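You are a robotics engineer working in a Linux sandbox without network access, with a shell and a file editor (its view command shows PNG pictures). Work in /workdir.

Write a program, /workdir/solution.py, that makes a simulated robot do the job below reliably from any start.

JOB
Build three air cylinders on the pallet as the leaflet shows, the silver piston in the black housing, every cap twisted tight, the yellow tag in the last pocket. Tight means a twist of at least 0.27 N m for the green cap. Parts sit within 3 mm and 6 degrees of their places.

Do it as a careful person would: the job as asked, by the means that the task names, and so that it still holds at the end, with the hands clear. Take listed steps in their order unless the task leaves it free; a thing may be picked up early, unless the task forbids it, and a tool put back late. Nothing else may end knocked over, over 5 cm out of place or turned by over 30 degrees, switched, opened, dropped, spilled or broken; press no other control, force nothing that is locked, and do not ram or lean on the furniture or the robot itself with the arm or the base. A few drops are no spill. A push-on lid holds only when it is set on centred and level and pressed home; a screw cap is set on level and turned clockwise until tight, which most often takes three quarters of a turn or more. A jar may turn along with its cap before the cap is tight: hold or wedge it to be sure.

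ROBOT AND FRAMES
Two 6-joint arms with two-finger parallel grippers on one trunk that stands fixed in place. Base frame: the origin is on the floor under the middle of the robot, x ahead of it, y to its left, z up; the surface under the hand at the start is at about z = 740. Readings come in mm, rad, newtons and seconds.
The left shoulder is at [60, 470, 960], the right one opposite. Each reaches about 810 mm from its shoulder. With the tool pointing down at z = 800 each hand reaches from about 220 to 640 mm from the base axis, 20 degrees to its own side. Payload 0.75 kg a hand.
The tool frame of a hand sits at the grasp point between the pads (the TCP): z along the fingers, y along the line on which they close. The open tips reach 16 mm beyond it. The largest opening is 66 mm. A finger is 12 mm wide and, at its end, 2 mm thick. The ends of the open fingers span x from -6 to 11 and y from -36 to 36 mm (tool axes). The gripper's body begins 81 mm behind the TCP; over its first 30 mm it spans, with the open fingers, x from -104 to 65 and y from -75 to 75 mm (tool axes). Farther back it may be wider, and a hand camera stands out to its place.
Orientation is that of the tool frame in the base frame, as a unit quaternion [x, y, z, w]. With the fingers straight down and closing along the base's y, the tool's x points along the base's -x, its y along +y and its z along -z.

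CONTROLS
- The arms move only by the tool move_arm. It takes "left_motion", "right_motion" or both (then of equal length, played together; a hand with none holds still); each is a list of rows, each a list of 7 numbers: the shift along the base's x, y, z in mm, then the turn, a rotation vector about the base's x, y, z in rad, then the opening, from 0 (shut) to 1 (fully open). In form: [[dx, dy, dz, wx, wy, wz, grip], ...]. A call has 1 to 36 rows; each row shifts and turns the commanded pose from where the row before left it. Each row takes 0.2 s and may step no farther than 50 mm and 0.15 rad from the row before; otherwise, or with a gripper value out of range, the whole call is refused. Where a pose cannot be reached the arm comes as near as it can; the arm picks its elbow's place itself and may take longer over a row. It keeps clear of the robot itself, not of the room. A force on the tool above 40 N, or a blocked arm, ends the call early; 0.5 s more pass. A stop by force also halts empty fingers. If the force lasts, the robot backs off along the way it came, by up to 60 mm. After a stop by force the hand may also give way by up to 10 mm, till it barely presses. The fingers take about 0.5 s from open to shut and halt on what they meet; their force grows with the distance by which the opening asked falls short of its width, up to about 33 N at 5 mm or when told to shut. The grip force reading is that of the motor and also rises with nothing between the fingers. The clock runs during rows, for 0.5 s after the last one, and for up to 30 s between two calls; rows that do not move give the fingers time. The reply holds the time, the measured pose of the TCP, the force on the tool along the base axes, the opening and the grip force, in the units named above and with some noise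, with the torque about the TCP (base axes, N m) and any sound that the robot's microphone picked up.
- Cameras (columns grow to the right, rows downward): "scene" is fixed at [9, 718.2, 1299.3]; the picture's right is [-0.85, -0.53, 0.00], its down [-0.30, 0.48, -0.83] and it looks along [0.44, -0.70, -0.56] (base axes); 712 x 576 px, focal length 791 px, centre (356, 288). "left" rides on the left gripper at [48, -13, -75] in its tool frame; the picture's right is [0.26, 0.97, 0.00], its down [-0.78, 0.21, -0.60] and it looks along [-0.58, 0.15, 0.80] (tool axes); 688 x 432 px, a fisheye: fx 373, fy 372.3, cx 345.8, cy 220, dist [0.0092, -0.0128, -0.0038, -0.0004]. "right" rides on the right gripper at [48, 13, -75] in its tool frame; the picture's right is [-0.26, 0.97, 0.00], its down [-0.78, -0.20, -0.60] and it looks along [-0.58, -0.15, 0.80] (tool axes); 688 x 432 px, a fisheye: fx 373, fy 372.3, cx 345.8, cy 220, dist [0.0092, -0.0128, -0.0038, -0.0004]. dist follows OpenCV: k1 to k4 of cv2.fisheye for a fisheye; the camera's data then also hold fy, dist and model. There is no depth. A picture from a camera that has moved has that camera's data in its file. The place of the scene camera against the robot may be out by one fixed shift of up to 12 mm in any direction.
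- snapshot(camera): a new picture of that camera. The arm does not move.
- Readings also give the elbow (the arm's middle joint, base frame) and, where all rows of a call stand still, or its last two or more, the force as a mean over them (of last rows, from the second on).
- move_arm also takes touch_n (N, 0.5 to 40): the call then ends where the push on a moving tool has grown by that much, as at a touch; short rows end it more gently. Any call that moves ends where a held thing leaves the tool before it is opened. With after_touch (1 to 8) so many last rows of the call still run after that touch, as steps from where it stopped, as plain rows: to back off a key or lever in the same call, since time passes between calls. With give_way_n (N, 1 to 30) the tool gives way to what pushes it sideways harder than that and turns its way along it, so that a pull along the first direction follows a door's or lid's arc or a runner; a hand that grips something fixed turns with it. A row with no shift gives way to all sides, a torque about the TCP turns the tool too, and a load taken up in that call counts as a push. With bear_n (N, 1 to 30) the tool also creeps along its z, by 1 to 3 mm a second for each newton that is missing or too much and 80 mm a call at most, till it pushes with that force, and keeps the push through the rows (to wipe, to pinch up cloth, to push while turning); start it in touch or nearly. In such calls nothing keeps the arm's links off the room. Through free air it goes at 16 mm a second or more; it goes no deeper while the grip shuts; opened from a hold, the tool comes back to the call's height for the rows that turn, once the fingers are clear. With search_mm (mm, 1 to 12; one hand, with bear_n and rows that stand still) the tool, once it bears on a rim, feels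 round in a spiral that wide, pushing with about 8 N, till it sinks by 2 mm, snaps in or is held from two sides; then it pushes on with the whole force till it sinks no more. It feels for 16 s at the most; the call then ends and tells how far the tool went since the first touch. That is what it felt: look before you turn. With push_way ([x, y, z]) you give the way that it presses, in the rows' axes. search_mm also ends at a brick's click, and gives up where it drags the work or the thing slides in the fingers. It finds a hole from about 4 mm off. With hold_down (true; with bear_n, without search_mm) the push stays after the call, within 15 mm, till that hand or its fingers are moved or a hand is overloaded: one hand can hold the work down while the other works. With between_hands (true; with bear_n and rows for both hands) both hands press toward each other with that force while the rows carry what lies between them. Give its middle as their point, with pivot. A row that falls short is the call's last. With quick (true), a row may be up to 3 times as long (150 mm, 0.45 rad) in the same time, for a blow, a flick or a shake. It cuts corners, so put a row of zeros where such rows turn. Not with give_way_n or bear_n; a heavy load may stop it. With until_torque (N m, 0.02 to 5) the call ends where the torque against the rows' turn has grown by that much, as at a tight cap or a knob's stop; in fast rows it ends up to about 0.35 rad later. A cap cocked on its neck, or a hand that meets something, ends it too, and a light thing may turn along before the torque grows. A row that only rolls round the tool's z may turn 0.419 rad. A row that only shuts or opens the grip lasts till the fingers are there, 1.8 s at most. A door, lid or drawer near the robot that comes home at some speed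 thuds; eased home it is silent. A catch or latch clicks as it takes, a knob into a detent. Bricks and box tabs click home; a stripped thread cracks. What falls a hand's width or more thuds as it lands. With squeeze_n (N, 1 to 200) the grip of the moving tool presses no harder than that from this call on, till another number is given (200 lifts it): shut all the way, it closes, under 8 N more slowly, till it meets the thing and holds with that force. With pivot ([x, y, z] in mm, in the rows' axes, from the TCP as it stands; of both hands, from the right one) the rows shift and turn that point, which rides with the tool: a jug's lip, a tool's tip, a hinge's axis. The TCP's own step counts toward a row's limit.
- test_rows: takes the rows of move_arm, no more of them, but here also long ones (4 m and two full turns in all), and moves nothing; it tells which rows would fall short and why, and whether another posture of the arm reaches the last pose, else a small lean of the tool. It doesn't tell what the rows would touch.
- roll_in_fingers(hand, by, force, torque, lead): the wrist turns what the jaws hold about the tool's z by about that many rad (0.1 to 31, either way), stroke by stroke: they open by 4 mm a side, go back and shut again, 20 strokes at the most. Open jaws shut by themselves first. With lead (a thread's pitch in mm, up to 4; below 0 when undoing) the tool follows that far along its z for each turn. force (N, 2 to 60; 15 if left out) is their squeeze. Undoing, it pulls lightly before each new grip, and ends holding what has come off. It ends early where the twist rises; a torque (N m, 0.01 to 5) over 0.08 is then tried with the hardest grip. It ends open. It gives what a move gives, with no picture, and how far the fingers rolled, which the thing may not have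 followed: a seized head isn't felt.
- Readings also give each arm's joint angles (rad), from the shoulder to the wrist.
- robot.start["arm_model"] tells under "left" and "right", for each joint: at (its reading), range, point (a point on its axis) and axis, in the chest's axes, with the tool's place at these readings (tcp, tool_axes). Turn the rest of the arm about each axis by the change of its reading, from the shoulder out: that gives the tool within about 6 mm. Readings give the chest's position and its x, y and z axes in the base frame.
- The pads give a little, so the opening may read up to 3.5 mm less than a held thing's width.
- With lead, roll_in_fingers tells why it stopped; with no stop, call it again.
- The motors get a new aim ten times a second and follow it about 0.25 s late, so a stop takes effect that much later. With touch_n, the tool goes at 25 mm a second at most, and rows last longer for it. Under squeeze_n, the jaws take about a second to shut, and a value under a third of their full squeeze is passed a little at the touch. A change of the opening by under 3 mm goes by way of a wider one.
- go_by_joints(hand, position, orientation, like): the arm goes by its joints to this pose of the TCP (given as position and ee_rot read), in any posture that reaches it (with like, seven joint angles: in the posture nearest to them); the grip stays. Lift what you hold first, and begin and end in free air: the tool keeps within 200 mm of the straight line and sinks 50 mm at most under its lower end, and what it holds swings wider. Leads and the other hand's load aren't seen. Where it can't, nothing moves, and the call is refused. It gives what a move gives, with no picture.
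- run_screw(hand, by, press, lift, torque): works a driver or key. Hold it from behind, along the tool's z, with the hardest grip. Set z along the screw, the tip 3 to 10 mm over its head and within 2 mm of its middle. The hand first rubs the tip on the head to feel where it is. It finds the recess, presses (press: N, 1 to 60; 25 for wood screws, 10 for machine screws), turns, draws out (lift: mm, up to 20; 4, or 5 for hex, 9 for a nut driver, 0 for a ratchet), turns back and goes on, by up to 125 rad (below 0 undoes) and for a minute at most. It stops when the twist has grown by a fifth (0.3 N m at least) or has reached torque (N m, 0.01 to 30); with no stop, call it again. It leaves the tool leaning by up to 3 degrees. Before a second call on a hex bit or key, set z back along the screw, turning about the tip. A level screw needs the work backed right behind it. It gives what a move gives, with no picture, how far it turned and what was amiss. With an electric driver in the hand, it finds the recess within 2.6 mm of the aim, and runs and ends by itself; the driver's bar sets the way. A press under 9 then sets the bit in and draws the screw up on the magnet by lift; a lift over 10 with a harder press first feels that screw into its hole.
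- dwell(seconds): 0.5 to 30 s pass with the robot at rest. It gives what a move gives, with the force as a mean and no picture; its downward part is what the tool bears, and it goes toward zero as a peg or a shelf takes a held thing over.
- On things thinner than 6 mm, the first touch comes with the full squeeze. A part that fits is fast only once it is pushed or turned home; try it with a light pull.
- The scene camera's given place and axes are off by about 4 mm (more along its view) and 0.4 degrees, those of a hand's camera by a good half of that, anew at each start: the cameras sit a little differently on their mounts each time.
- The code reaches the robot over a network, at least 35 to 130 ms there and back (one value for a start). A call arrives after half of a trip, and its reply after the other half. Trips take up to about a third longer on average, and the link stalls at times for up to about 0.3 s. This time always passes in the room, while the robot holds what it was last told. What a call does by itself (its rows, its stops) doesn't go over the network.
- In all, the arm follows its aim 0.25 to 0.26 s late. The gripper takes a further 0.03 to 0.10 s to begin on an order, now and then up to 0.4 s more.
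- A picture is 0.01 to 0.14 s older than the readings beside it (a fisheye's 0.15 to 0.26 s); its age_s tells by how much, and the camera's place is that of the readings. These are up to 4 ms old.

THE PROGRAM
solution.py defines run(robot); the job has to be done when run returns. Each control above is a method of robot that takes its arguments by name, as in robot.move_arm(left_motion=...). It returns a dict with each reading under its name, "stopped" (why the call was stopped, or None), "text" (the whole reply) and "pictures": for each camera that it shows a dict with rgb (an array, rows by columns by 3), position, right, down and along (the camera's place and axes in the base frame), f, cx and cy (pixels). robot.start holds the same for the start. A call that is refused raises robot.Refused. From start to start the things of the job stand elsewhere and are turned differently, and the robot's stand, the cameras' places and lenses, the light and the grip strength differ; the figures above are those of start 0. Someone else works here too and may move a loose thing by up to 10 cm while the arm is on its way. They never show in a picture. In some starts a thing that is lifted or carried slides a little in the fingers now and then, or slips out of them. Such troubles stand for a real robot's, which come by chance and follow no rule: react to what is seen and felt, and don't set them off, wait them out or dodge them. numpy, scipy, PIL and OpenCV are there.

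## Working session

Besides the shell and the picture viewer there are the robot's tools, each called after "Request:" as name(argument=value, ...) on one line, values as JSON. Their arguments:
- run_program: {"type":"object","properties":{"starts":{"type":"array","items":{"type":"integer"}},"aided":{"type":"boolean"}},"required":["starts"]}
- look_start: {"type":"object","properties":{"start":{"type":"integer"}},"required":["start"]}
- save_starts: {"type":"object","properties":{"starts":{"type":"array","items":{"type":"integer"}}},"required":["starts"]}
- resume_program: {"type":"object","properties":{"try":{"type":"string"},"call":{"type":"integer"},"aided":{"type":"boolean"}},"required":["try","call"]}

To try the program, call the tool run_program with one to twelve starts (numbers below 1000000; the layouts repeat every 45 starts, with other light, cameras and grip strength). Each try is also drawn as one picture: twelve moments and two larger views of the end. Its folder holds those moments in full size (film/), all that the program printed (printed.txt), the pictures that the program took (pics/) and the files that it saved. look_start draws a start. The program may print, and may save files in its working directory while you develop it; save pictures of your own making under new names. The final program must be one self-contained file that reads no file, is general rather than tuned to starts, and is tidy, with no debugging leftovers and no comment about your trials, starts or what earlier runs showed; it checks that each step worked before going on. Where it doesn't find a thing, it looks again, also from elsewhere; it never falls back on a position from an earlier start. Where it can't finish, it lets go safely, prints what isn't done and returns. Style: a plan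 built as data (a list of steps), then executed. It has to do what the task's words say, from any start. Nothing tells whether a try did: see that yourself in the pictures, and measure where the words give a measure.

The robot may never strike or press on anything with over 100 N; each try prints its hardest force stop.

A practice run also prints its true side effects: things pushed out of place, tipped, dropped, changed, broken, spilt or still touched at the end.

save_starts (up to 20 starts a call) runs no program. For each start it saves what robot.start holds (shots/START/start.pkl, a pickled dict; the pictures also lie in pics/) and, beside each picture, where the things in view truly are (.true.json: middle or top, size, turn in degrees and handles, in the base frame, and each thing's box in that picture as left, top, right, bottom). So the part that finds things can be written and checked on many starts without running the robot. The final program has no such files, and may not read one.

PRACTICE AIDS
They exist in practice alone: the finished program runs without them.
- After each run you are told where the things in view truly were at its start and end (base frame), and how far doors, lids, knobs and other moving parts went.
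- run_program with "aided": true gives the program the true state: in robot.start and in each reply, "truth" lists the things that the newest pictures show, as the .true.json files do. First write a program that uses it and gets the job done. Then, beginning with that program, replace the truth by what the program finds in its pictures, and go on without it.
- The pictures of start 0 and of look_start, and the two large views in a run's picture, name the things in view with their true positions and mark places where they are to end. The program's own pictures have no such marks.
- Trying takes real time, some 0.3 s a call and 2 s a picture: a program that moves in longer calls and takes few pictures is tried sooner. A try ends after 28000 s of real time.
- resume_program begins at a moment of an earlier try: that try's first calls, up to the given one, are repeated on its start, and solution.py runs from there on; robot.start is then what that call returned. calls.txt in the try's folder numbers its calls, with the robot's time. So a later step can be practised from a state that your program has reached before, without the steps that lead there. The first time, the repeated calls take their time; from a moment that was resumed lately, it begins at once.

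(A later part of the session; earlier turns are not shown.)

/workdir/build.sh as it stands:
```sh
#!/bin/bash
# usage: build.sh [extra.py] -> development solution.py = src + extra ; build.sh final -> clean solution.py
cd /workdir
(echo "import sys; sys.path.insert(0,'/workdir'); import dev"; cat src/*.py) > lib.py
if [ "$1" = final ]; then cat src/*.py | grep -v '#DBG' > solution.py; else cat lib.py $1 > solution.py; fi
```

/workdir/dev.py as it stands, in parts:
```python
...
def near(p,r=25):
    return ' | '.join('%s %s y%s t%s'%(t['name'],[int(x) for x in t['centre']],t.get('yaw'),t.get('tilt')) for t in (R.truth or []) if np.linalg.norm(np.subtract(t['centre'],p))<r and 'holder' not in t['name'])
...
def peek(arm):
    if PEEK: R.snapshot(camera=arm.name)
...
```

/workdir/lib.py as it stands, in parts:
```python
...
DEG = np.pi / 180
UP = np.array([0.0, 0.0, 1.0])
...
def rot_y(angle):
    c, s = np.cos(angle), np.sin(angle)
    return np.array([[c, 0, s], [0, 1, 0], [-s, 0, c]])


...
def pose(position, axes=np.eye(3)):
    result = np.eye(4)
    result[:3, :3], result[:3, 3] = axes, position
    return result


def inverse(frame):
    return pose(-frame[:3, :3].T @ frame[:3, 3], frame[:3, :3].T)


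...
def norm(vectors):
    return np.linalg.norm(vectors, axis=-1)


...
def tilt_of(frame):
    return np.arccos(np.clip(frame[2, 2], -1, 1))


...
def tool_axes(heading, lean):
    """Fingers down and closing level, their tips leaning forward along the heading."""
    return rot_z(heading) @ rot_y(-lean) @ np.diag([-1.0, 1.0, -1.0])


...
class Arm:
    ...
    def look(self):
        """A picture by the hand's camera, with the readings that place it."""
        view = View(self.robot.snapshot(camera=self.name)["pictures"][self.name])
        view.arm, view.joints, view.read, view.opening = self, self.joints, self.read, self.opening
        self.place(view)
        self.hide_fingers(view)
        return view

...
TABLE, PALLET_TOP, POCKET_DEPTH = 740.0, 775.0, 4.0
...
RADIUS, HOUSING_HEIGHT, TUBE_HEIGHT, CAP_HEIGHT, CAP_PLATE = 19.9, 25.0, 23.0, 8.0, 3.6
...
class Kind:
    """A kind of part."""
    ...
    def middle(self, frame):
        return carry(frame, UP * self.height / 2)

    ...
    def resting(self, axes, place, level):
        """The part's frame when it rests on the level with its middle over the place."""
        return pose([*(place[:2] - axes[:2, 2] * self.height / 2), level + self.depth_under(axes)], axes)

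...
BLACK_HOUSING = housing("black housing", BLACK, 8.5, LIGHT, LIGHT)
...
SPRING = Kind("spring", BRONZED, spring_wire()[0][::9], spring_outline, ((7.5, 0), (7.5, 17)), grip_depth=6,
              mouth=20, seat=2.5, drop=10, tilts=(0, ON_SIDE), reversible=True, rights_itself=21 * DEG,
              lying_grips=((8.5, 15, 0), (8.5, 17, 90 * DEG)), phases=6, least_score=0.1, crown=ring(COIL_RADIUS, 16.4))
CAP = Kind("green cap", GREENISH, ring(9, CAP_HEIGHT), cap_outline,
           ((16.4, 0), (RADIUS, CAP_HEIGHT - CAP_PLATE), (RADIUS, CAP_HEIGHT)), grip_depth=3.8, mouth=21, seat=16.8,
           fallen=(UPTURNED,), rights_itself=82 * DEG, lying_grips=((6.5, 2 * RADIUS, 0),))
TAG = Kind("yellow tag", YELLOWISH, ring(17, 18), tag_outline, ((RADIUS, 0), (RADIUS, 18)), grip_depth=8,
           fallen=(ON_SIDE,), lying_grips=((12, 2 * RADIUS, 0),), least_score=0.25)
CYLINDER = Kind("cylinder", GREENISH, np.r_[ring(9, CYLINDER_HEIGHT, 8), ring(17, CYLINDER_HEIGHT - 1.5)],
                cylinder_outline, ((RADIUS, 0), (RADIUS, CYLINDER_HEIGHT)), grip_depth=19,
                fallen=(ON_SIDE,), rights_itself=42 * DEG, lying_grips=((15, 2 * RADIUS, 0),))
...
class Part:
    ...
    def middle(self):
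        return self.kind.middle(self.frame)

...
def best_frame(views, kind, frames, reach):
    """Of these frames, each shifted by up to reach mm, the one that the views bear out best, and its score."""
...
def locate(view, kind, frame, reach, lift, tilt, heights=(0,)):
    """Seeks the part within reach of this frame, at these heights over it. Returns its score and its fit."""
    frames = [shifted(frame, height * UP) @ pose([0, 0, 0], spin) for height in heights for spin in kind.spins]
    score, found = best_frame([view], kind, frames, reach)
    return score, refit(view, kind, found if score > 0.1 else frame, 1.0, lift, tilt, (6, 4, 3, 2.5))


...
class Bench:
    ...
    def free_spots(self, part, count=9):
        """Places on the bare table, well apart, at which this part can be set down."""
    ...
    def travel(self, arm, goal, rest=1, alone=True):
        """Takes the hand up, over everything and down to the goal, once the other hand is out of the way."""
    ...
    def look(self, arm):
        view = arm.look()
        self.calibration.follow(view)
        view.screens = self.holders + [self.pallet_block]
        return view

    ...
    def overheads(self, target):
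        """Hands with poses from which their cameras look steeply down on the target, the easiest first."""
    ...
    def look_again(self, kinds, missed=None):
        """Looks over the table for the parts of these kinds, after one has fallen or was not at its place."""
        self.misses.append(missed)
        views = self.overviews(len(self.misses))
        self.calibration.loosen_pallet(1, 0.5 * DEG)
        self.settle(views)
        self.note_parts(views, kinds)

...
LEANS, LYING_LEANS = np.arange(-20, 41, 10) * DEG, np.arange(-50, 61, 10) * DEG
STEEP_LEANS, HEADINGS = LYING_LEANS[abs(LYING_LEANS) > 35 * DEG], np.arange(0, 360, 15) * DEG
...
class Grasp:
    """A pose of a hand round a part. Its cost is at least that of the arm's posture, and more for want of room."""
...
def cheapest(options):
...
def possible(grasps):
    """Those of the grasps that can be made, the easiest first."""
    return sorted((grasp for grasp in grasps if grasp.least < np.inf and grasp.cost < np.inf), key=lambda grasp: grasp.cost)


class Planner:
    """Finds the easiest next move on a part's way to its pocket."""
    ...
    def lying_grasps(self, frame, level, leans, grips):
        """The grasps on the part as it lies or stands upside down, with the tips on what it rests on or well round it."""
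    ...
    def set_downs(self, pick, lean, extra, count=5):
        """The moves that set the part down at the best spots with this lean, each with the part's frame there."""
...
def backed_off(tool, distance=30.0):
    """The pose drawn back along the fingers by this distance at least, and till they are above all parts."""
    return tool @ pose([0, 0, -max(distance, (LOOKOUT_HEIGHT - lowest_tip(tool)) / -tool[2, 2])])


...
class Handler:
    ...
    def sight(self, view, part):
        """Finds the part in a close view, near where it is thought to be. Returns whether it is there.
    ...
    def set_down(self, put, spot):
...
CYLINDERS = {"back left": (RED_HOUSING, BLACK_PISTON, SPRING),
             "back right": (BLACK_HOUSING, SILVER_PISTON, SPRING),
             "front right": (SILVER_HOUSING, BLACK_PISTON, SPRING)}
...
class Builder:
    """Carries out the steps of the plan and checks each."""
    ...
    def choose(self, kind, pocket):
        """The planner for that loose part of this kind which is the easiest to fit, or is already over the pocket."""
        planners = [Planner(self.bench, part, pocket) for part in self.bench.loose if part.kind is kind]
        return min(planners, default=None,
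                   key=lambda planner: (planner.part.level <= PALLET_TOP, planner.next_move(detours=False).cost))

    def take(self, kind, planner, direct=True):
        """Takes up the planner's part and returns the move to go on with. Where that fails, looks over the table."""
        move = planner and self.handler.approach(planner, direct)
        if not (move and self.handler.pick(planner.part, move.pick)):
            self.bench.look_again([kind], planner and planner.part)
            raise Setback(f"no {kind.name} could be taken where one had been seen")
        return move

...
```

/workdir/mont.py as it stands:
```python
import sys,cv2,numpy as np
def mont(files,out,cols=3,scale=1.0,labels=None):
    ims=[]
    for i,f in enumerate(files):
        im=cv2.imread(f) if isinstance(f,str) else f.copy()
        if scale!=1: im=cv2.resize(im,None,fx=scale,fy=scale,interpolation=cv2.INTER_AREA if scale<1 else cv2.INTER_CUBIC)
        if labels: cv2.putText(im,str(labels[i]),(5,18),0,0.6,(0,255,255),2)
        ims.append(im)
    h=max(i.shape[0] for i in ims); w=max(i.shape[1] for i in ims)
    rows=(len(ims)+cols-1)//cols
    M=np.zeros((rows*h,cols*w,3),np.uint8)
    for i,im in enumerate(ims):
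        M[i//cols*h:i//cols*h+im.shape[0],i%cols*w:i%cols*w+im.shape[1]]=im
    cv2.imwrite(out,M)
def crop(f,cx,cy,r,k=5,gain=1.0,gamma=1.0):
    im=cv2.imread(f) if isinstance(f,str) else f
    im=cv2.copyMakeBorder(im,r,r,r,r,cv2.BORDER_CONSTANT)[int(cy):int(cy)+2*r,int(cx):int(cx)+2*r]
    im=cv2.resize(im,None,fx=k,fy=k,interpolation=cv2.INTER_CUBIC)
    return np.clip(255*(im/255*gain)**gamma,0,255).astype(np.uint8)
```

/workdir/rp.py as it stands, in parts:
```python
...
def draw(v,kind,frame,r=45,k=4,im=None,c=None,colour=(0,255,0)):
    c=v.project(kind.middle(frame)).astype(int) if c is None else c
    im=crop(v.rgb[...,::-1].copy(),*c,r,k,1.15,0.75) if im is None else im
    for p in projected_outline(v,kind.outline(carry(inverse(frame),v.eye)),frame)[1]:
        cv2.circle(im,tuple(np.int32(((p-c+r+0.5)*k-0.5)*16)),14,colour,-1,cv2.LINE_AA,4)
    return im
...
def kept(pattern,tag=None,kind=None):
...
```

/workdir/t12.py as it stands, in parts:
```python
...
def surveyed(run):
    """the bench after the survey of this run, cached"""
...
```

```bash
cd /workdir && grep -h "was stopped" runs/03[0-8]_start*/log.txt runs/040_start*/log.txt | cut -c1-160 | sed 's/^[0-9]* //' | sort | uniq -c; for f in runs/03[0-8]_start*/log.txt runs/040_start*/log.txt; do awk -v f=$f '/=====/{s=$0} /was stopped|does not hold/{print f, s, "|", $0}' $f | cut -c1-170; done; cat > t25.py <<'E'
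from t12 import *
import time
for run in ('041_start2','041_start33'):
  b=surveyed(run)
  b.loose=[p for p in b.loose if p.kind in (CAP,TAG)]
  for k,ks in CYLINDERS.items(): b.filled[k]=list(ks)
  part=[p for p in b.loose if p.kind is CAP][0]
  spot=b.free_spots(part)[1]
  part.frame=CAP.resting(rot_y(np.pi),spot,TABLE); part.level=TABLE
  pl=Planner(b,part,'back left')
  picks=possible(pl.lying_grasps(part.frame,TABLE,np.array([-45,-40,-30,30,40,45,50])*DEG,CAP.lying_grips))
  best={}
  for p in picks: best.setdefault(round(p.lean/DEG),p)
  print(spot,[(k,round(float(p.cost),1)) for k,p in sorted(best.items())])
  for pl_,qs in ((-40,(60,65,70,80)),(40,(-55,-60,-65,-70))):
    pick=best[pl_]; held=inverse(pick.tool)@part.frame
    for q in qs:
      row=[]
      for fall in (0,10,20,30):
        c=[]
        for s in b.free_spots(part):
          for h in HEADINGS[::2]:
            fr=CAP.resting(tool_axes(h,q*DEG)@held[:3,:3],s,TABLE+fall)
            g=Grasp(b,pl.blocks,pick.arm,fr@inverse(held),pick.width)
            if g.least<np.inf: c.append(g.cost)
        row.append(round(float(min(c,default=99)),1))
      print(pick.arm.name,pl_,q,round(tilt_of(fr)/DEG),row)
E
timeout 500 python t25.py
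```

```text
      1 SETBACK the left arm was stopped: stopped in row 8 (left hand): the held thing left the tool; the commanded pose is now the measured one
      2 SETBACK the right arm was stopped: stopped in row 8 (right hand): the held thing left the tool; the commanded pose is now the measured one
runs/035_start2/log.txt ===== tighten the cylinder (front right pocket) call 648 sim 1051 real 2049 | 679 SETBACK the right hand does not hold the cylinder
runs/037_start16/log.txt ===== tighten the cylinder (front right pocket) call 790 sim 1075 real 2033 | 799 SETBACK the left arm was stopped: stopped in row 8 (left hand):
runs/038_start43/log.txt ===== tighten the cylinder (front right pocket) call 627 sim 1022 real 1968 | 637 SETBACK the right arm was stopped: stopped in row 8 (right hand
runs/040_start33/log.txt ===== tighten the cylinder (front right pocket) call 528 sim 846 real 1678 | 540 SETBACK the right arm was stopped: stopped in row 8 (right hand)
[267. -51. 740.] [(-45, 11.8), (-40, 3.2), (-30, 1.1), (30, 1.1), (40, 2.0), (45, 20.0), (50, 37.9)]
right -40 60 80 [7.0, 4.7, 4.6, 4.6]
right -40 65 75 [inf, 7.6, 5.5, 5.5]
right -40 70 70 [inf, inf, 8.3, 6.4]
right -40 80 60 [inf, inf, inf, inf]
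right 40 -55 85 [inf, inf, 4.2, 3.9]
right 40 -60 80 [inf, inf, inf, 11.3]
right 40 -65 75 [inf, inf, inf, inf]
right 40 -70 70 [inf, inf, inf, inf]
[267.  66. 740.] [(-45, 13.0), (-40, 5.8), (-30, 1.1), (30, 1.1), (40, 2.3), (45, 5.2), (50, 7.7)]
left -40 60 80 [7.0, 4.8, 4.7, 4.6]
left -40 65 75 [inf, 7.6, 5.6, 5.5]
left -40 70 70 [inf, inf, 8.1, 6.5]
left -40 80 60 [inf, inf, inf, inf]
left 40 -55 85 [inf, inf, 4.2, 3.9]
left 40 -60 80 [inf, inf, inf, 11.3]
left 40 -65 75 [inf, inf, inf, inf]
left 40 -70 70 [inf, inf, inf, inf]
```

```bash
cd /workdir && cat > exp42.py <<'E'

def _flip(self, part, pocket="back left"):
    global LYING_LEANS
    b, h = self.bench, self.handler
    dev.log('===== to table')
    pl = Planner(b, part, pocket)
    pl.spots = sorted(((s, t, norm(s[:2] - [270, 0]) / 10) for s, t, o in pl.spots), key=lambda r: r[2])
    move = self.take(CAP, pl, direct=False); h.set_down(move.put, move.spot)
    arm, tool = b.overheads(part.middle)[0]; b.travel(arm, tool); h.sight(b.look(arm), part)
    dev.log('===== flip')
    real = part.frame
    part.frame = part.frame @ pose(UP * (2 * CAP_HEIGHT - CAP_PLATE), rot_y(np.pi)); part.level = TABLE + 4.4
    resting = Kind.resting
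    Kind.resting = lambda s, axes, place, level: resting(s, axes, place, level + 10 * (60 * DEG < tilt_of(axes) < 120 * DEG))
    try:
        pl = Planner(b, part, pocket)
        picks = possible(pl.lying_grasps(part.frame, part.level, [-40 * DEG], CAP.lying_grips))[:4]
        move = cheapest(replace(m, extra=0) for p in picks for m, _ in pl.set_downs(p, 66 * DEG, 0, None))
        if move.cost > 60: dev.log('no flip plan'); part.frame, part.level = real, TABLE; return
        dev.log('flip plan', move.cost, move.pick.lean / DEG, move.put.lean / DEG)
        b.travel(move.pick.arm, backed_off(move.pick.tool))
        if not h.pick(part, move.pick): dev.log('flip pick failed'); return
        h.set_down(move.put, move.spot)
    finally:
        Kind.resting = resting
    dev.peek(move.put.arm); dev.log('FLIPPED', dev.near(part.middle, 80))

_fit, _flipped = Builder.fit, set()
def fit(self, kind, pocket):
    if kind is CAP and pocket not in _flipped:
        _flipped.add(pocket)
        part = min((p for p in self.bench.loose if p.kind is CAP), key=lambda p: norm(p.middle[:2] - [350, 0]))
        _flip(self, part)
        self.bench.look_again([CAP])
        part = min((p for p in self.bench.loose if p.kind is CAP), key=lambda p: norm(p.middle - part.middle))
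        others = [p for p in self.bench.loose if p.kind is CAP and p is not part]
        self.choose = lambda k, pk: Planner(self.bench, min((p for p in self.bench.loose if p.kind is CAP), key=lambda p: p.level), pk) if k is CAP else Builder.choose(self, k, pk)
        dev.log('===== right it')
    _fit(self, kind, pocket)
Builder.fit = fit
def _prepare(builder):
    builder.left = [s for s in builder.left if s.kind not in (SPRING, CYLINDER, TAG)]
dev.prepare = _prepare
E
./build.sh exp42.py; echo '["r42",[{}]]' > variants.json
```

```text
(no output)
```

Request:
run_program(starts=[2,7,12,33], aided=true)

```text
start 2: the program ran to its end; ended at 1189 s after 630 calls; force stops 0; side effects: none; picture: runs/042_start2/film.png
truly, at the start (base frame, mm): assembly pallet middle [425.0, 19.0, 757.0], turned -18.0 degrees; red housing middle [264.0, 2.0, 752.0], turned -120.0 degrees; black piston middle [277.0, -186.0, 750.0], turned 125.0 degrees; bronze spring middle [305.0, -137.0, 762.0], turned -84.0 degrees; black housing middle [243.0, -71.0, 752.0], turned -82.0 degrees; silver piston middle [324.0, -106.0, 750.0], turned 20.0 degrees; bronze spring middle [457.0, -198.0, 748.0], turned -18.0 degrees; silver housing middle [409.0, 240.0, 752.0], turned 172.0 degrees; black piston middle [266.0, 108.0, 750.0], turned -23.0 degrees; bronze spring middle [273.0, 69.0, 748.0], turned 26.0 degrees; yellow data tag middle [204.0, 130.0, 749.0], turned -96.0 degrees; green cap middle [323.0, 158.0, 765.0], turned -91.0 degrees; green cap middle [395.0, 157.0, 765.0], turned -91.0 degrees; green cap middle [467.0, 155.0, 765.0], turned -91.0 degrees; piston holder middle [340.0, -145.0, 750.0], turned -90.0 degrees; cap holder middle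 [395.0, 157.0, 752.0], turned -91.0 degrees
truly, at the end (base frame, mm): assembly pallet middle [442.0, 7.0, 757.0], turned -26.0 degrees; red housing middle [405.0, 64.0, 783.0], turned -136.0 degrees; bronze spring middle [305.0, -137.0, 762.0], turned -84.0 degrees; black housing middle [510.0, 13.0, 783.0], turned 4.0 degrees; bronze spring middle [457.0, -198.0, 748.0], turned -18.0 degrees; silver housing middle [480.0, -50.0, 783.0], turned 65.0 degrees; bronze spring middle [280.0, 59.0, 748.0], turned 38.0 degrees; yellow data tag middle [204.0, 130.0, 749.0], turned -96.0 degrees; green cap middle [405.0, 64.0, 796.0], turned 55.0 degrees; green cap middle [510.0, 13.0, 796.0], turned -55.0 degrees; green cap middle [480.0, -51.0, 799.0], turned 4.0 degrees; red t-shirt middle [433.0, 368.0, 764.0]; piston holder middle [340.0, -145.0, 750.0], turned -90.0 degrees; cap holder middle [395.0, 157.0, 752.0], turned -91.0 degrees; white breadboard middle [510.0, -673.0, 746.0], turned -90.0 degrees
fit the black housing (back right pocket): no black housing could be taken where one had been seen
fit the black housing (back right pocket): the black housing does not go in

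start 7: the program ran to its end; ended at 931 s after 525 calls; force stops 0; side effects: none; picture: runs/042_start7/film.png
truly, at the start (base frame, mm): assembly pallet middle [430.0, 7.0, 757.0], turned -93.0 degrees; red housing middle [550.0, -28.0, 752.0], turned 53.0 degrees; black piston middle [331.0, 19.0, 750.0], turned -12.0 degrees; bronze spring middle [332.0, 101.0, 748.0], turned -93.0 degrees; black housing middle [266.0, 63.0, 752.0], turned 64.0 degrees; silver piston middle [423.0, -202.0, 750.0], turned 155.0 degrees; bronze spring middle [565.0, -104.0, 748.0], turned 56.0 degrees; silver housing middle [248.0, -24.0, 752.0], turned -82.0 degrees; black piston middle [289.0, -190.0, 750.0], turned 12.0 degrees; bronze spring middle [334.0, -136.0, 762.0], turned 3.0 degrees; yellow data tag middle [565.0, 70.0, 749.0], turned 120.0 degrees; green cap middle [313.0, 160.0, 765.0], turned -76.0 degrees; green cap middle [383.0, 178.0, 765.0], turned -76.0 degrees; green cap middle [453.0, 195.0, 765.0], turned -76.0 degrees; piston holder middle [390.0, -145.0, 750.0], turned -90.0 degrees; cap holder middle [383.0, 178.0, 752.0], turned -76.0 degrees
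truly, at the end (base frame, mm): assembly pallet middle [430.0, 7.0, 757.0], turned -93.0 degrees; red housing middle [467.0, 65.0, 783.0], turned 55.0 degrees; bronze spring middle [332.0, 101.0, 748.0], turned -93.0 degrees; black housing middle [462.0, -54.0, 783.0], turned 64.0 degrees; bronze spring middle [565.0, -104.0, 748.0], turned 56.0 degrees; bronze spring middle [334.0, -136.0, 762.0], turned 3.0 degrees; yellow data tag middle [565.0, 70.0, 749.0], turned 120.0 degrees; green cap middle [467.0, 65.0, 796.0], turned -4.0 degrees; green cap middle [462.0, -54.0, 799.0], turned 4.0 degrees; green cap middle [392.0, -50.0, 796.0], turned 96.0 degrees; red t-shirt middle [483.0, 368.0, 764.0]; cap holder middle [383.0, 178.0, 752.0], turned -76.0 degrees; piston holder middle [390.0, -145.0, 750.0], turned -90.0 degrees

start 12: the program ran to its end; ended at 606 s after 310 calls; force stops 6, the hardest at 48 N; side effects: none; picture: runs/042_start12/film.png
truly, at the start (base frame, mm): assembly pallet middle [436.0, -93.0, 757.0], turned -93.0 degrees; red housing middle [324.0, -104.0, 752.0], turned -72.0 degrees; black piston middle [454.0, -300.0, 750.0], turned -50.0 degrees; bronze spring middle [536.0, -35.0, 748.0], turned -163.0 degrees; black housing middle [246.0, -161.0, 752.0], turned -84.0 degrees; silver piston middle [309.0, -176.0, 750.0], turned 2.0 degrees; bronze spring middle [550.0, -181.0, 748.0], turned -10.0 degrees; silver housing middle [259.0, -96.0, 752.0], turned -102.0 degrees; black piston middle [336.0, -41.0, 750.0], turned -165.0 degrees; bronze spring middle [536.0, -78.0, 748.0], turned 35.0 degrees; yellow data tag middle [292.0, 33.0, 749.0], turned -82.0 degrees; green cap middle [369.0,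 48.0, 765.0], turned -81.0 degrees; green cap middle [440.0, 60.0, 765.0], turned -81.0 degrees; green cap middle [511.0, 71.0, 765.0], turned -81.0 degrees; cap holder middle [440.0, 60.0, 752.0], turned -81.0 degrees; piston holder middle [390.0, -245.0, 750.0], turned -90.0 degrees
truly, at the end (base frame, mm): assembly pallet middle [436.0, -93.0, 757.0], turned -93.0 degrees; black housing middle [467.0, -156.0, 783.0], turned 4.0 degrees; bronze spring middle [550.0, -181.0, 748.0], turned -10.0 degrees; silver housing middle [397.0, -151.0, 783.0], turned -102.0 degrees; black piston middle [397.0, -150.0, 784.0], turned -165.0 degrees; yellow data tag middle [292.0, 33.0, 749.0], turned -82.0 degrees; green cap middle [328.0, -54.0, 744.0], turned 138.0 degrees; green cap middle [440.0, 60.0, 765.0], turned -81.0 degrees; green cap middle [511.0, 71.0, 765.0], turned -81.0 degrees; piston holder middle [390.0, -245.0, 750.0], turned -90.0 degrees; red t-shirt middle [483.0, 268.0, 764.0]
fit the silver piston (back right pocket): no silver piston could be taken where one had been seen
fit the green cap (back left pocket): the green cap is no longer under the hand
fit the green cap (back left pocket): no green cap could be taken where one had been seen
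fit the green cap (back left pocket): the right arm was stopped: stopped in row 9 (right hand): the force on the tool passed its limit at 43 N (the readings are from after the stop) (hand on the robot's body); the commanded pose is now the measured one
fit the green cap (back left pocket): the right arm was stopped: stopped in row 8 (right hand): the force on the tool passed its limit at 48 N (the readings are from after the stop) (hand on the robot's body); the commanded pose is now the measured one
fit the green cap (back left pocket): the right arm was stopped: stopped in row 9 (right hand): the force on the tool passed its limit at 45 N (the readings are from after the stop) (hand on the robot's body); the commanded pose is now the measured one
fit the green cap (back left pocket): the right arm was stopped: stopped in row 9 (right hand): the force on the tool passed its limit at 46 N (the readings are from after the stop) (hand on the robot's body); the commanded pose is now the measured one
fit the green cap (back left pocket): the right arm was stopped: stopped in row 8 (right hand): the force on the tool passed its limit at 48 N (the readings are from after the stop) (hand on the robot's body); the commanded pose is now the measured one
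fit the green cap (back left pocket): the right arm was stopped: stopped in row 8 (right hand): the force on the tool passed its limit at 45 N (the readings are from after the stop) (hand on the robot's body); the commanded pose is now the measured one
not done: fit the green cap (back left pocket)
not done: fit the green cap (back right pocket)
not done: fit the green cap (front right pocket)

start 33: the program ran to its end; ended at 983 s after 530 calls; force stops 0; side effects: none; picture: runs/042_start33/film.png
truly, at the start (base frame, mm): assembly pallet middle [409.0, -13.0, 757.0], turned -92.0 degrees; red housing middle [305.0, 10.0, 752.0], turned -90.0 degrees; black piston middle [551.0, -21.0, 750.0], turned -55.0 degrees; bronze spring middle [518.0, -79.0, 748.0], turned -21.0 degrees; black housing middle [237.0, -31.0, 752.0], turned -71.0 degrees; silver piston middle [314.0, -44.0, 750.0], turned -22.0 degrees; bronze spring middle [520.0, 23.0, 748.0], turned -172.0 degrees; silver housing middle [239.0, 63.0, 752.0], turned 26.0 degrees; black piston middle [288.0, -210.0, 750.0], turned -95.0 degrees; bronze spring middle [543.0, 149.0, 748.0], turned 45.0 degrees; yellow data tag middle [269.0, 183.0, 749.0], turned -93.0 degrees; green cap middle [340.0, 175.0, 765.0], turned -75.0 degrees; green cap middle [409.0, 194.0, 765.0], turned -75.0 degrees; green cap middle [479.0, 213.0, 765.0], turned -75.0 degrees; cap holder middle [409.0, 194.0, 752.0], turned -75.0 degrees; piston holder middle [390.0, -145.0, 750.0], turned -90.0 degrees
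truly, at the end (base frame, mm): assembly pallet middle [409.0, -13.0, 757.0], turned -91.0 degrees; red housing middle [445.0, 45.0, 783.0], turned -76.0 degrees; bronze spring middle [518.0, -79.0, 748.0], turned -21.0 degrees; black housing middle [443.0, -74.0, 783.0], turned 65.0 degrees; bronze spring middle [520.0, 23.0, 748.0], turned -172.0 degrees; silver housing middle [372.0, -71.0, 783.0], turned 130.0 degrees; bronze spring middle [543.0, 149.0, 748.0], turned 45.0 degrees; yellow data tag middle [269.0, 183.0, 749.0], turned -93.0 degrees; green cap middle [444.0, -73.0, 799.0], turned 122.0 degrees; green cap middle [444.0, 45.0, 799.0], turned -134.0 degrees; green cap middle [372.0, -71.0, 796.0], turned 70.0 degrees; red t-shirt middle [483.0, 368.0, 764.0]; cap holder middle [409.0, 194.0, 752.0], turned -75.0 degrees; piston holder middle [390.0, -145.0, 750.0], turned -90.0 degrees
fit the green cap (back left pocket): no green cap could be taken where one had been seen
```

```bash
cd /workdir; for s in 7 33 12; do echo "--- $s"; sed -n '/fit the green/,$p' runs/042_start$s/log.txt | grep -A1 "=====\|FLIP\|plan\|set down\|SETBACK\|RESULT\|BLOCKED" | grep -v "^--\|refine" | cut -c1-190 | head -70; done
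```

```text
--- 7
===== fit the green cap (back left pocket) call 189 sim 314 real 491
===== to table
189 plan green cap 2.5 left [-15.   0. -15.   0.] [294.   3. 740.]
 sight green cap 0.74 [316.16 161.79 765.  ] [0.   0.81 0.  ] 0 green cap [313, 160, 765] y-76.0 t0
202  set down [-0.15 -1.29 -0.66] tilt 0 [-2.5  5.1  7.3]
 sight green cap 0.74 [293.2    0.59 744.  ] [-0.81 -2.44 -0.  ] 0 green cap [290, 1, 744] y-76.0 t0
===== flip
flip plan 16.261622948600667 -40.0 65.99999999999999
229  set down [-0.4  -0.19 -3.43] tilt 74 [-5.7  5.   4.4]
FLIPPED green cap [263, -23, 744] y-163.0 t180
loose 
===== right it
257 plan green cap 1.0 left [ 15.  10. -90.  10.] None
 sight green cap 0.58 [264.81 -23.2  744.  ] [ 0.81 -1.62  0.  ] 0 green cap [263, -23, 744] y-163.0 t180
259 plan green cap 23.9 right [-90. -40. 120.  60.] [276.  57. 740.]
 sight green cap 0.68 [267.14 -23.94 744.  ] [ 0.   -1.62  0.72] 0 green cap [263, -23, 744] y-163.0 t180
279  set down [ 1.62  0.21 -0.1 ] tilt 77 [ -6.7 -10.1   9.9]
284 plan green cap 0.7 left [-15.  10.  15.  10.] None
 sight green cap 0.69 [285.85  35.95 744.  ] [ 2.44 -8.12  0.  ] 0 green cap [282, 36, 744] y19.0 t0
RESULT True red housing [467, 65, 783] y55.0 t0 | black piston [467, 65, 784] y92.0 t0 | green cap [467, 65, 796] y-4.0 t0
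===== fit the green cap (back right pocket) call 305 sim 526 real 755
===== to table
305 plan green cap 2.8 left [-30.   0. -30.   0.] [294.   3. 740.]
 sight green cap 0.74 [386.42 178.86 765.  ] [0.81 0.   0.  ] 0 green cap [383, 178, 765] y-76.0 t0
317  set down [ 0.07  0.1  -0.89] tilt 2 [-3.6  7.2  8.5]
 sight green cap 0.74 [293.87   2.13 744.  ] [ 0.   -0.81  0.  ] 0 green cap [290, 2, 744] y-76.0 t0
===== flip
flip plan 16.43314356917536 -40.0 65.99999999999999
338  set down [ 0.54 -0.26 -2.37] tilt 75 [-4.   4.7  5.4]
FLIPPED green cap [264, -28, 744] y-165.0 t180
loose 
===== right it
366 plan green cap 0.6 right [15. 10. 45. 10.] None
 sight green cap 0.55 [266.33 -27.71 744.  ] [ 0.   -1.62  0.  ] 0 green cap [264, -28, 744] y-165.0 t180
369 plan green cap 23.8 right [-90. -40. 120.  60.] [276.  57. 740.]
 sight green cap 0.68 [268.97 -28.69 744.  ] [ 0.   -0.81  1.24] 0 green cap [264, -28, 744] y-165.0 t180
384  set down [ 2.02  0.02 -0.09] tilt 79 [-7.1 -9.   7.8]
389 plan green cap 1.3 right [-60. -10. -90. -10.] None
 sight green cap 0.72 [289.3   36.71 744.  ] [ 5.69 -6.5   0.  ] 0 green cap [286, 36, 744] y25.0 t0
RESULT True black housing [462, -54, 783] y64.0 t0 | silver piston [462, -54, 784] y51.0 t0 | green cap [462, -54, 799] y4.0 t4
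===== fit the green cap (front right pocket) call 408 sim 712 real 988
===== to table
408 plan green cap 2.5 left [-15.   0. -15.   0.] [294.   3. 740.]
 sight green cap 0.74 [455.44 195.54 765.  ] [-0.81 -0.81  0.  ] 0 green cap [453, 195, 765] y-76.0 t0
423  set down [-0.1  -1.17 -0.61] tilt 0 [-1.4  2.9  7.4]
 sight green cap 0.73 [294.02  -0.24 744.  ] [ 0.   -3.25 -0.  ] 0 green cap [290, 0, 744] y-75.0 t0
===== flip
flip plan 15.904098304208164 -40.0 66.0
445  set down [-0.87  0.71 -2.73] tilt 74 [-4.7  4.8  4.4]
FLIPPED green cap [263, -24, 744] y-167.0 t180
loose 
===== right it
473 plan green cap 0.1 right [ 15.   0. 135.   0.] None
 sight green cap 0.63 [265.59 -23.91 744.  ] [-0.81 -0.81  0.  ] 0 green cap [263, -24, 744] y-167.0 t180
476 plan green cap 23.8 right [-90. -40. 120.  60.] [276.  57. 740.]
 sight green cap 0.67 [268.2  -26.42 744.  ] [ 0.81 -2.44  0.69] 0 green cap [263, -24, 744] y-167.0 t180
495  set down [ 0.84 -0.08 -0.37] tilt 80 [-6.  -8.9  7.2]
500 plan green cap 1.0 right [-60.   0. -15.   0.] None
 sight green cap 0.73 [282.79  46.91 744.  ] [-0.81  4.06  0.  ] 0 green cap [279, 46, 744] y18.0 t0
RESULT True silver housing [392, -50, 783] y-83.0 t0 | black piston [392, -50, 784] y12.0 t0 | green cap [392, -50, 796] y96.0 t0
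done call 525 sim 931 real 1238
--- 33
===== fit the green cap (back left pocket) call 173 sim 306 real 481
===== to table
173 plan green cap 0.5 left [-15.   0. -15.   0.] [267.   3. 740.]
 sight green cap 0.74 [333.63 174.88 765.  ] [ 0.   -1.62  0.  ] 0 green cap [340, 175, 765] y-75.0 t0
188  set down [-0.28 -1.24 -0.46] tilt 2 [-4.8  8.8  7. ]
 sight green cap 0.73 [265.3    1.32 744.  ] [-1.62 -1.62 -0.  ] 0 green cap [272, 2, 744] y-74.0 t0
===== flip
flip plan 17.588897010515858 -40.0 66.0
209  set down [-0.08  0.45 -2.98] tilt 75 [-4.9  5.2  5.1]
FLIPPED green cap [267, -38, 744] y-161.0 t180
loose 
===== right it
237 plan green cap 1.0 left [  15.   10. -105.   10.] None
 sight green cap 0.59 [259.27 -38.91 744.  ] [-0.81 -3.25  0.  ] 0 green cap [267, -38, 744] y-161.0 t180
239 plan green cap 22.0 left [  75.  -40. -120.   60.] [249. -51. 740.]
 sight green cap 0.40 [262.2  -36.93 744.  ] [0.   0.81 1.13] 0 green cap [267, -38, 744] y-161.0 t180
254  set down [ 0.19 -1.8  -1.95] tilt 79 [-5.1  5.4  6.2]
259 plan green cap 1.3 left [-135.   10.  -90.   10.] None
 sight green cap 0.00 [256.19 -50.34 744.  ] [ -0.81 -13.     0.  ] 0 
283 SETBACK no green cap could be taken where one had been seen
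===== fit the green cap (back left pocket) call 283 sim 504 real 743
283 plan green cap 1.0 left [  15.   10. -105.   10.] None
 sight green cap 0.74 [402.43 193.93 765.  ] [0. 0. 0.] 0 green cap [409, 194, 765] y-75.0 t0
RESULT True red housing [445, 45, 783] y-76.0 t0 | black piston [446, 45, 784] y11.0 t0 | green cap [444, 45, 799] y-134.0 t6
===== fit the green cap (back right pocket) call 307 sim 545 real 796
===== to table
307 plan green cap 0.8 left [-45.  10. -45.  10.] [267.   3. 740.]
 sight green cap 0.73 [471.91 212.07 765.  ] [0. 0. 0.] 0 green cap [479, 213, 765] y-75.0 t0
320  set down [ 0.52 -0.32 -1.08] tilt 2 [-1.3  3.3  8. ]
 sight green cap 0.74 [266.11   2.11 744.  ] [-0.81 -0.81 -0.  ] 0 green cap [273, 3, 744] y-75.0 t0
===== flip
flip plan 17.340715825691476 -40.0 66.0
342  set down [-1.74  1.04 -3.57] tilt 75 [-4.2  5.2  4.3]
FLIPPED green cap [239, -81, 744] y0.0 t180 | green cap [263, -35, 744] y-158.0 t180
loose 
===== right it
370 plan green cap 0.9 right [ 15. -10. 165. -10.] None
 sight green cap 0.63 [231.58 -81.   744.  ] [0. 0. 0.] 0 green cap [239, -81, 744] y0.0 t180
373 plan green cap 21.0 right [-60. -40. 120.  60.] [249. 111. 740.]
 sight green cap 0.67 [231.77 -81.59 744.  ] [0.   0.   0.02] 0 green cap [239, -81, 744] y0.0 t180
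385  set down [1.24 1.03 0.95] tilt 77 [ -6.1 -10.8   8.4]
390 plan green cap 1.9 right [ 90.  10. -45.  10.] None
 sight green cap 0.73 [257.9   97.79 744.  ] [1.62 0.   0.  ] 0 green cap [264, 97, 744] y-122.0 t0
RESULT True black housing [443, -74, 783] y65.0 t0 | silver piston [442, -74, 784] y30.0 t0 | green cap [444, -73, 799] y122.0 t5
===== fit the green cap (front right pocket) call 416 sim 748 real 1039
===== to table
416 plan green cap 0.5 left [-15.   0. -15.   0.] [267.   3. 740.]
 sight green cap 0.60 [255.69 -35.22 744.  ] [-0.81 -1.62  0.  ] 0 green cap [263, -35, 744] y-158.0 t180
419 plan green cap 19.5 left [ 75. -40. -90.  60.] [267.   3. 740.]
 sight green cap 0.39 [258.14 -33.42 744.  ] [0.81 1.62 1.16] 0 green cap [263, -35, 744] y-158.0 t180
436  set down [-0.11 -1.64  1.06] tilt 78 [-4.3  7.8 10.4]
 sight green cap 0.72 [265.74  20.   744.  ] [0.   1.62 0.  ] 0 green cap [272, 20, 744] y-34.0 t0
===== flip
flip plan 19.51959894592624 -40.0 66.0
457  set down [-1.3  -0.23 -3.53] tilt 74 [-3.8  5.2  4.9]
FLIPPED green cap [264, -32, 744] y140.0 t180
loose 
===== right it
485 plan green cap 0.1 right [ 15.   0. 105.   0.] None
 sight green cap 0.60 [256.18 -32.11 744.  ] [ 0.   -2.44  0.  ] 0 green cap [264, -32, 744] y140.0 t180
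488 plan green cap 21.9 left [  75.  -40. -120.   60.] [249. -51. 740.]
 sight green cap 0.45 [259.31 -31.06 744.  ] [1.62 0.81 0.85] 0 green cap [264, -32, 744] y140.0 t180
503  set down [ 1.43 -1.86  0.92] tilt 78 [-4.3  7.4  8.4]
508 plan green cap 0.1 right [ 15.   0. 150.   0.] None
 sight green cap 0.69 [264.14 -35.24 744.  ] [7.31 2.44 0.  ] 0 green cap [271, -35, 744] y-7.0 t0
RESULT True black piston [373, -70, 784] y7.0 t0 | silver housing [372, -71, 783] y130.0 t0 | green cap [372, -71, 796] y70.0 t0
done call 530 sim 983 real 1311
--- 12
===== fit the green cap (back left pocket) call 190 sim 338 real 535
===== to table
190 plan green cap 7.4 left [-15. -10.  60. -10.] [303. -60. 740.]
 sight green cap 0.75 [369.85  47.88 765.  ] [ 0.   -1.62  0.  ] 0 green cap [369, 48, 765] y-81.0 t0
207  set down [ 1.88 -0.56 -0.28] tilt 0 [-0.3  0.6  5.6]
 sight green cap 0.73 [305.42 -61.62 744.  ] [ 2.44 -1.62 -0.  ] 0 green cap [305, -61, 744] y-7.0 t0
===== flip
flip plan 13.440943035147937 -40.0 65.99999999999999
232  set down [-0.36 -0.41 -2.39] tilt 76 [-6.5  7.8  4.9]
FLIPPED green cap [290, -106, 744] y137.0 t180
loose 
===== right it
260 plan green cap 1.6 right [  -0.  -10. -165.  -10.] None
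 sight green cap 0.63 [ 290.31 -106.49  744.  ] [ 0.81 -2.44  0.  ] 0 green cap [290, -106, 744] y137.0 t180
265 SETBACK the green cap is no longer under the hand
===== fit the green cap (back left pocket) call 265 sim 473 real 707
265 plan green cap 24.6 right [-30.   0.  -0.   0.] [ 312. -168.  740.]
 sight green cap 0.00 [ 277.94 -119.48  744.  ] [-13.   -13.    -0.32] 0 
288 SETBACK no green cap could be taken where one had been seen
===== fit the green cap (back left pocket) call 288 sim 517 real 786
288 plan green cap 1.6 right [  -0.  -10. -165.  -10.] None
 sight green cap 0.64 [328.51 -53.56 744.  ] [ 1.62 -2.44  0.  ] 0 green cap [328, -54, 744] y138.0 t180
291 plan green cap 24.0 right [135. -40. -90.  60.] [ 312. -168.  740.]
 sight green cap 0.69 [329.11 -53.32 744.  ] [ 0.    0.81 -0.03] 0 green cap [328, -54, 744] y138.0 t180
294 SETBACK the right arm was stopped: stopped in row 9 (right hand): the force on the tool passed its limit at 43 N (the readings are from after the stop) (hand on the robot's body); the co
===== fit the green cap (back left pocket) call 294 sim 542 real 817
294 plan green cap 22.1 right [135. -40. -90.  60.] [ 312. -168.  740.]
 sight green cap 0.70 [330.12 -52.88 744.  ] [-0.81  1.62 -0.73] 0 green cap [328, -54, 744] y138.0 t180
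297 SETBACK the right arm was stopped: stopped in row 8 (right hand): the force on the tool passed its limit at 48 N (the readings are from after the stop) (hand on the robot's body); the co
===== fit the green cap (back left pocket) call 297 sim 552 real 833
297 plan green cap 21.9 right [135. -40. -90.  60.] [ 312. -168.  740.]
 sight green cap 0.71 [329.7  -52.62 744.  ] [-1.62  1.62 -0.65] 0 green cap [328, -54, 744] y138.0 t180
300 SETBACK the right arm was stopped: stopped in row 9 (right hand): the force on the tool passed its limit at 45 N (the readings are from after the stop) (hand on the robot's body); the co
===== fit the green cap (back left pocket) call 300 sim 564 real 851
300 plan green cap 22.0 right [135. -40. -90.  60.] [ 312. -168.  740.]
 sight green cap 0.70 [328.91 -53.13 744.  ] [-2.44  0.81 -0.37] 0 green cap [328, -54, 744] y138.0 t180
303 SETBACK the right arm was stopped: stopped in row 9 (right hand): the force on the tool passed its limit at 46 N (the readings are from after the stop) (hand on the robot's body); the co
===== fit the green cap (back left pocket) call 303 sim 577 real 870
303 plan green cap 22.0 right [135. -40. -90.  60.] [ 312. -168.  740.]
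 sight green cap 0.70 [329.16 -52.87 744.  ] [-1.62  1.62 -0.51] 0 green cap [328, -54, 744] y138.0 t180
306 SETBACK the right arm was stopped: stopped in row 8 (right hand): the force on the tool passed its limit at 48 N (the readings are from after the stop) (hand on the robot's body); the co
===== fit the green cap (back left pocket) call 306 sim 590 real 889
306 plan green cap 22.0 right [135. -40. -90.  60.] [ 312. -168.  740.]
 sight green cap 0.71 [329.59 -53.11 744.  ] [-1.62  0.81 -0.27] 0 green cap [328, -54, 744] y138.0 t180
309 SETBACK the right arm was stopped: stopped in row 8 (right hand): the force on the tool passed its limit at 45 N (the readings are from after the stop) (hand on the robot's body); the co
GAVE UP call 310 sim 606 real 909
```

```bash
cd /workdir && sed -n '/fit the black housing/,/fit the silver housing/p' runs/042_start2/log.txt | cut -c1-220 | head -90
```

```text
===== fit the black housing (back right pocket) call 54 sim 111 real 256
54 plan black housing 2.0 left [-135.   20.  -60.   20.] None
 sight black housing 0.37 [239.88 -74.57 752.5 ] [-1.62 -0.81  0.  ] 0 black housing [243, -71, 752] y-82.0 t0
loose 
  black housing [240.57 -74.64 752.5 ] tilt 0 0.49
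78 SETBACK no black housing could be taken where one had been seen
===== fit the black housing (back right pocket) call 78 sim 148 real 307
78 plan black housing 2.3 left [ 45. -20. 105. -20.] None
 sight black housing 0.63 [239.76 -76.27 752.5 ] [-0.81 -1.62  0.  ] 0 black housing [243, -71, 752] y-82.0 t0
  refine 143 180 [ 0.38  0.9   0.95 -0.   -0.   -0.  ] [240.14 -75.37 753.45]
  refine 115 180 [-0.16 -0.5  -0.49  0.03 -0.    0.  ] [239.98 -75.88 752.95]
86  pick error [ 0.52 -0.17 -0.45] opening 55.6
87  shut 38.8 [-3.18  0.01 29.41]
  pocket (63, 118) 0.52 48 49 [-0.08 -0.    0.24] [423.75  13.04 340.98]
  held black housing 0.16 33 156 [ 2.58 -0.16  0.94 -0.09  0.13 -0.03] [-0.6  -0.15 30.35]
  lined True [-0.15  0.24  0.  ]
  sunk [ 2.07 -2.72  7.5 ] [-8.3  6.3  9.9] lean -20
93  pushed black housing [ 2.55 -5.27  4.01] [ 6.2 -4.4 12.3]
  pocket (58, 116) 0.50 44 46 [-0.05  0.02  0.2 ] [424.15  12.66 340.77]
  held black housing 0.17 37 151 [-3.92 -1.06 -0.82  0.24 -0.4   0.09] [-4.52 -1.2  29.53]
  lined True [-0.17  0.05  0.  ]
  sunk [ 1.9  -1.68  3.81] [-9.7 10.2  7.6] lean -20
103  pushed black housing [ 3.58 -3.78  3.3 ] [ 4.  -2.6  6.9]
  pocket None 0.50 49 49 [ 1.62 -3.24  0.84] [424.13  12.67 340.77]
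  held black housing 0.18 38 151 [-0.11  0.24  0.55  0.05  0.1   0.02] [-4.63 -0.96 30.09]
  lined True [0.05 0.21 0.  ]
  sunk [ 1.26 -1.53  2.82] [-1.1  1.3  5.8] lean -20
110  pushed black housing [ 3.24 -3.75  2.28] [ 5.9 -5.5 11.2]
  pocket (61, 121) 0.53 49 49 [-0.07 -0.02  0.23] [427.21   9.96 338.62]
  held black housing 0.20 37 151 [-0.09 -0.51  0.37  0.33  0.22  0.12] [-4.72 -1.47 30.45]
  lined True [-0.24  0.43  0.  ]
  sunk [ 1.93 -0.35  2.96] [-11.9  12.    7.2] lean -20
120  pushed black housing [ 4.08 -2.78  2.44] [-2.2  2.4 10.3]
  pocket (65, 122) 0.51 46 47 [-0.04  0.02  0.17] [428.28   9.08 338.23]
  held black housing 0.21 33 151 [ 0.01 -0.15 -0.11  0.12 -0.15  0.04] [-4.71 -1.62 30.35]
  lined True [-0.58  0.15 -0.  ]
  sunk [ 1.76 -0.29  3.09] [-10.6  10.6   7.8] lean -20
129  pushed black housing [ 3.86 -2.59  2.51] [ 3.  -1.6  9.2]
  pocket None 0.49 49 49 [ 2.23 -3.16  0.83] [428.27   9.08 338.23]
  held black housing 0.21 32 151 [-0.03  0.22 -0.03  0.21  0.01  0.08] [-4.75 -1.4  30.32]
  lined True [-0.55 -0.01 -0.  ]
  sunk [ 1.54 -1.15  2.08] [-11.3  11.9   8. ] lean -20
135  pushed black housing [ 3.29 -3.29  1.82] [ 7.7 -6.4  9.4]
  pocket (66, 122) 0.52 48 49 [-0.05  0.01  0.21] [431.46   6.48 336.55]
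  held black housing 0.20 43 151 [-0.22  0.29 -0.2  -0.32 -0.7  -0.12] [-4.96 -1.1  30.12]
  lined True [ 0.07 -0.09 -0.  ]
  sunk [ 1.93 -0.77  5.8 ] [-3.7  3.4 10. ] lean -21
141  pushed black housing [ 3.99 -4.26  5.67] [ 6.  -5.2 12.7]
141 SETBACK the black housing does not go in
  held black housing 0.21 34 154 [ 3.01 -0.03  1.37  0.3   0.56  0.11] [-1.95 -1.13 31.49]
145  set down [ 2.73 -2.26  7.43] tilt 2 [-4.8 11.2 15.8]
===== fit the black housing (back right pocket) call 150 sim 274 real 474
150 plan black housing 2.3 left [-150.   20.  -45.   20.] None
 sight black housing 0.46 [272.83 -41.32 752.5 ] [ 5.69  0.81 -0.  ] 0 black housing [275, -41, 752] y-98.0 t0
  refine 145 194 [-1.28 -1.44 -1.41 -0.01  0.02 -0.  ] [271.55 -42.76 751.09]
  refine 119 194 [ 0.09 -0.93  0.57  0.02 -0.01 -0.  ] [271.64 -43.69 751.65]
156  pick error [0.17 0.   0.75] opening 55.9
157  shut 38.7 [10.87 -0.   30.51]
  pocket (63, 71) 0.47 45 45 [ 0.01 -0.33  0.19] [432.22   5.79 336.25]
  held black housing 0.59 103 166 [-0.69  0.43  0.3  -0.19 -0.37  0.07] [10.18  0.43 30.81]
  lined True [-0.35 -0.08 -0.  ]
  sunk [-0.77 -0.24 -1.18] [-12.   12.9   3.8] lean 19
165  pushed black housing [ 1.36 -1.68 -3.95] [ 1.1 -1.7  3.4]
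171  check black housing (42, 42) 0.51 118 167 [-0.06 -0.9  -0.98  0.28  1.12 -0.  ] 1.00 black housing [504, 18, 783] y6.0 t0
RESULT True black housing [504, 18, 783] y6.0 t0
===== fit the silver housing (front right pocket) call 171 sim 308 real 516
```

```bash
cd /workdir && ./build.sh && grep -n "TRUNK" src/*.py | head -3; cat > t26.py <<'E'
from rp import *
dev.log=lambda *a:0
ims=[];lab=[]
for v in kept('042_start2',('sight','held'),('black housing',)):
    fr=v.k['frame']
    if v.tag=='held': s,fit=locate(v,BLACK_HOUSING,fr,5,1.0,0.025); fr=fit.frame
    else: s,fr=best_frame([v],BLACK_HOUSING,[fr],13)
    ims.append(draw(v,BLACK_HOUSING,fr,120,2)); lab.append('%d %s %.2f'%(v.n,v.tag,s))
mont([ims[i] for i in (0,1,2,3,8,-1)],'v/a.png',3,1,[lab[i] for i in (0,1,2,3,8,-1)])
E
python t26.py
```

```text
src/g_survey.py:8:TRUNK = Block(np.zeros(2), 850.0, half=(170.0, 400.0))
src/h_bench.py:65:        blocks = [TRUNK, self.pallet_block, runners, *self.holders, *self.cloth]
src/h_bench.py:110:            if self.leaflet is None or all(self.clearance(arm, arm.forward(joints), 66, np.array([TRUNK.row])) > 4 for joints in across):
```

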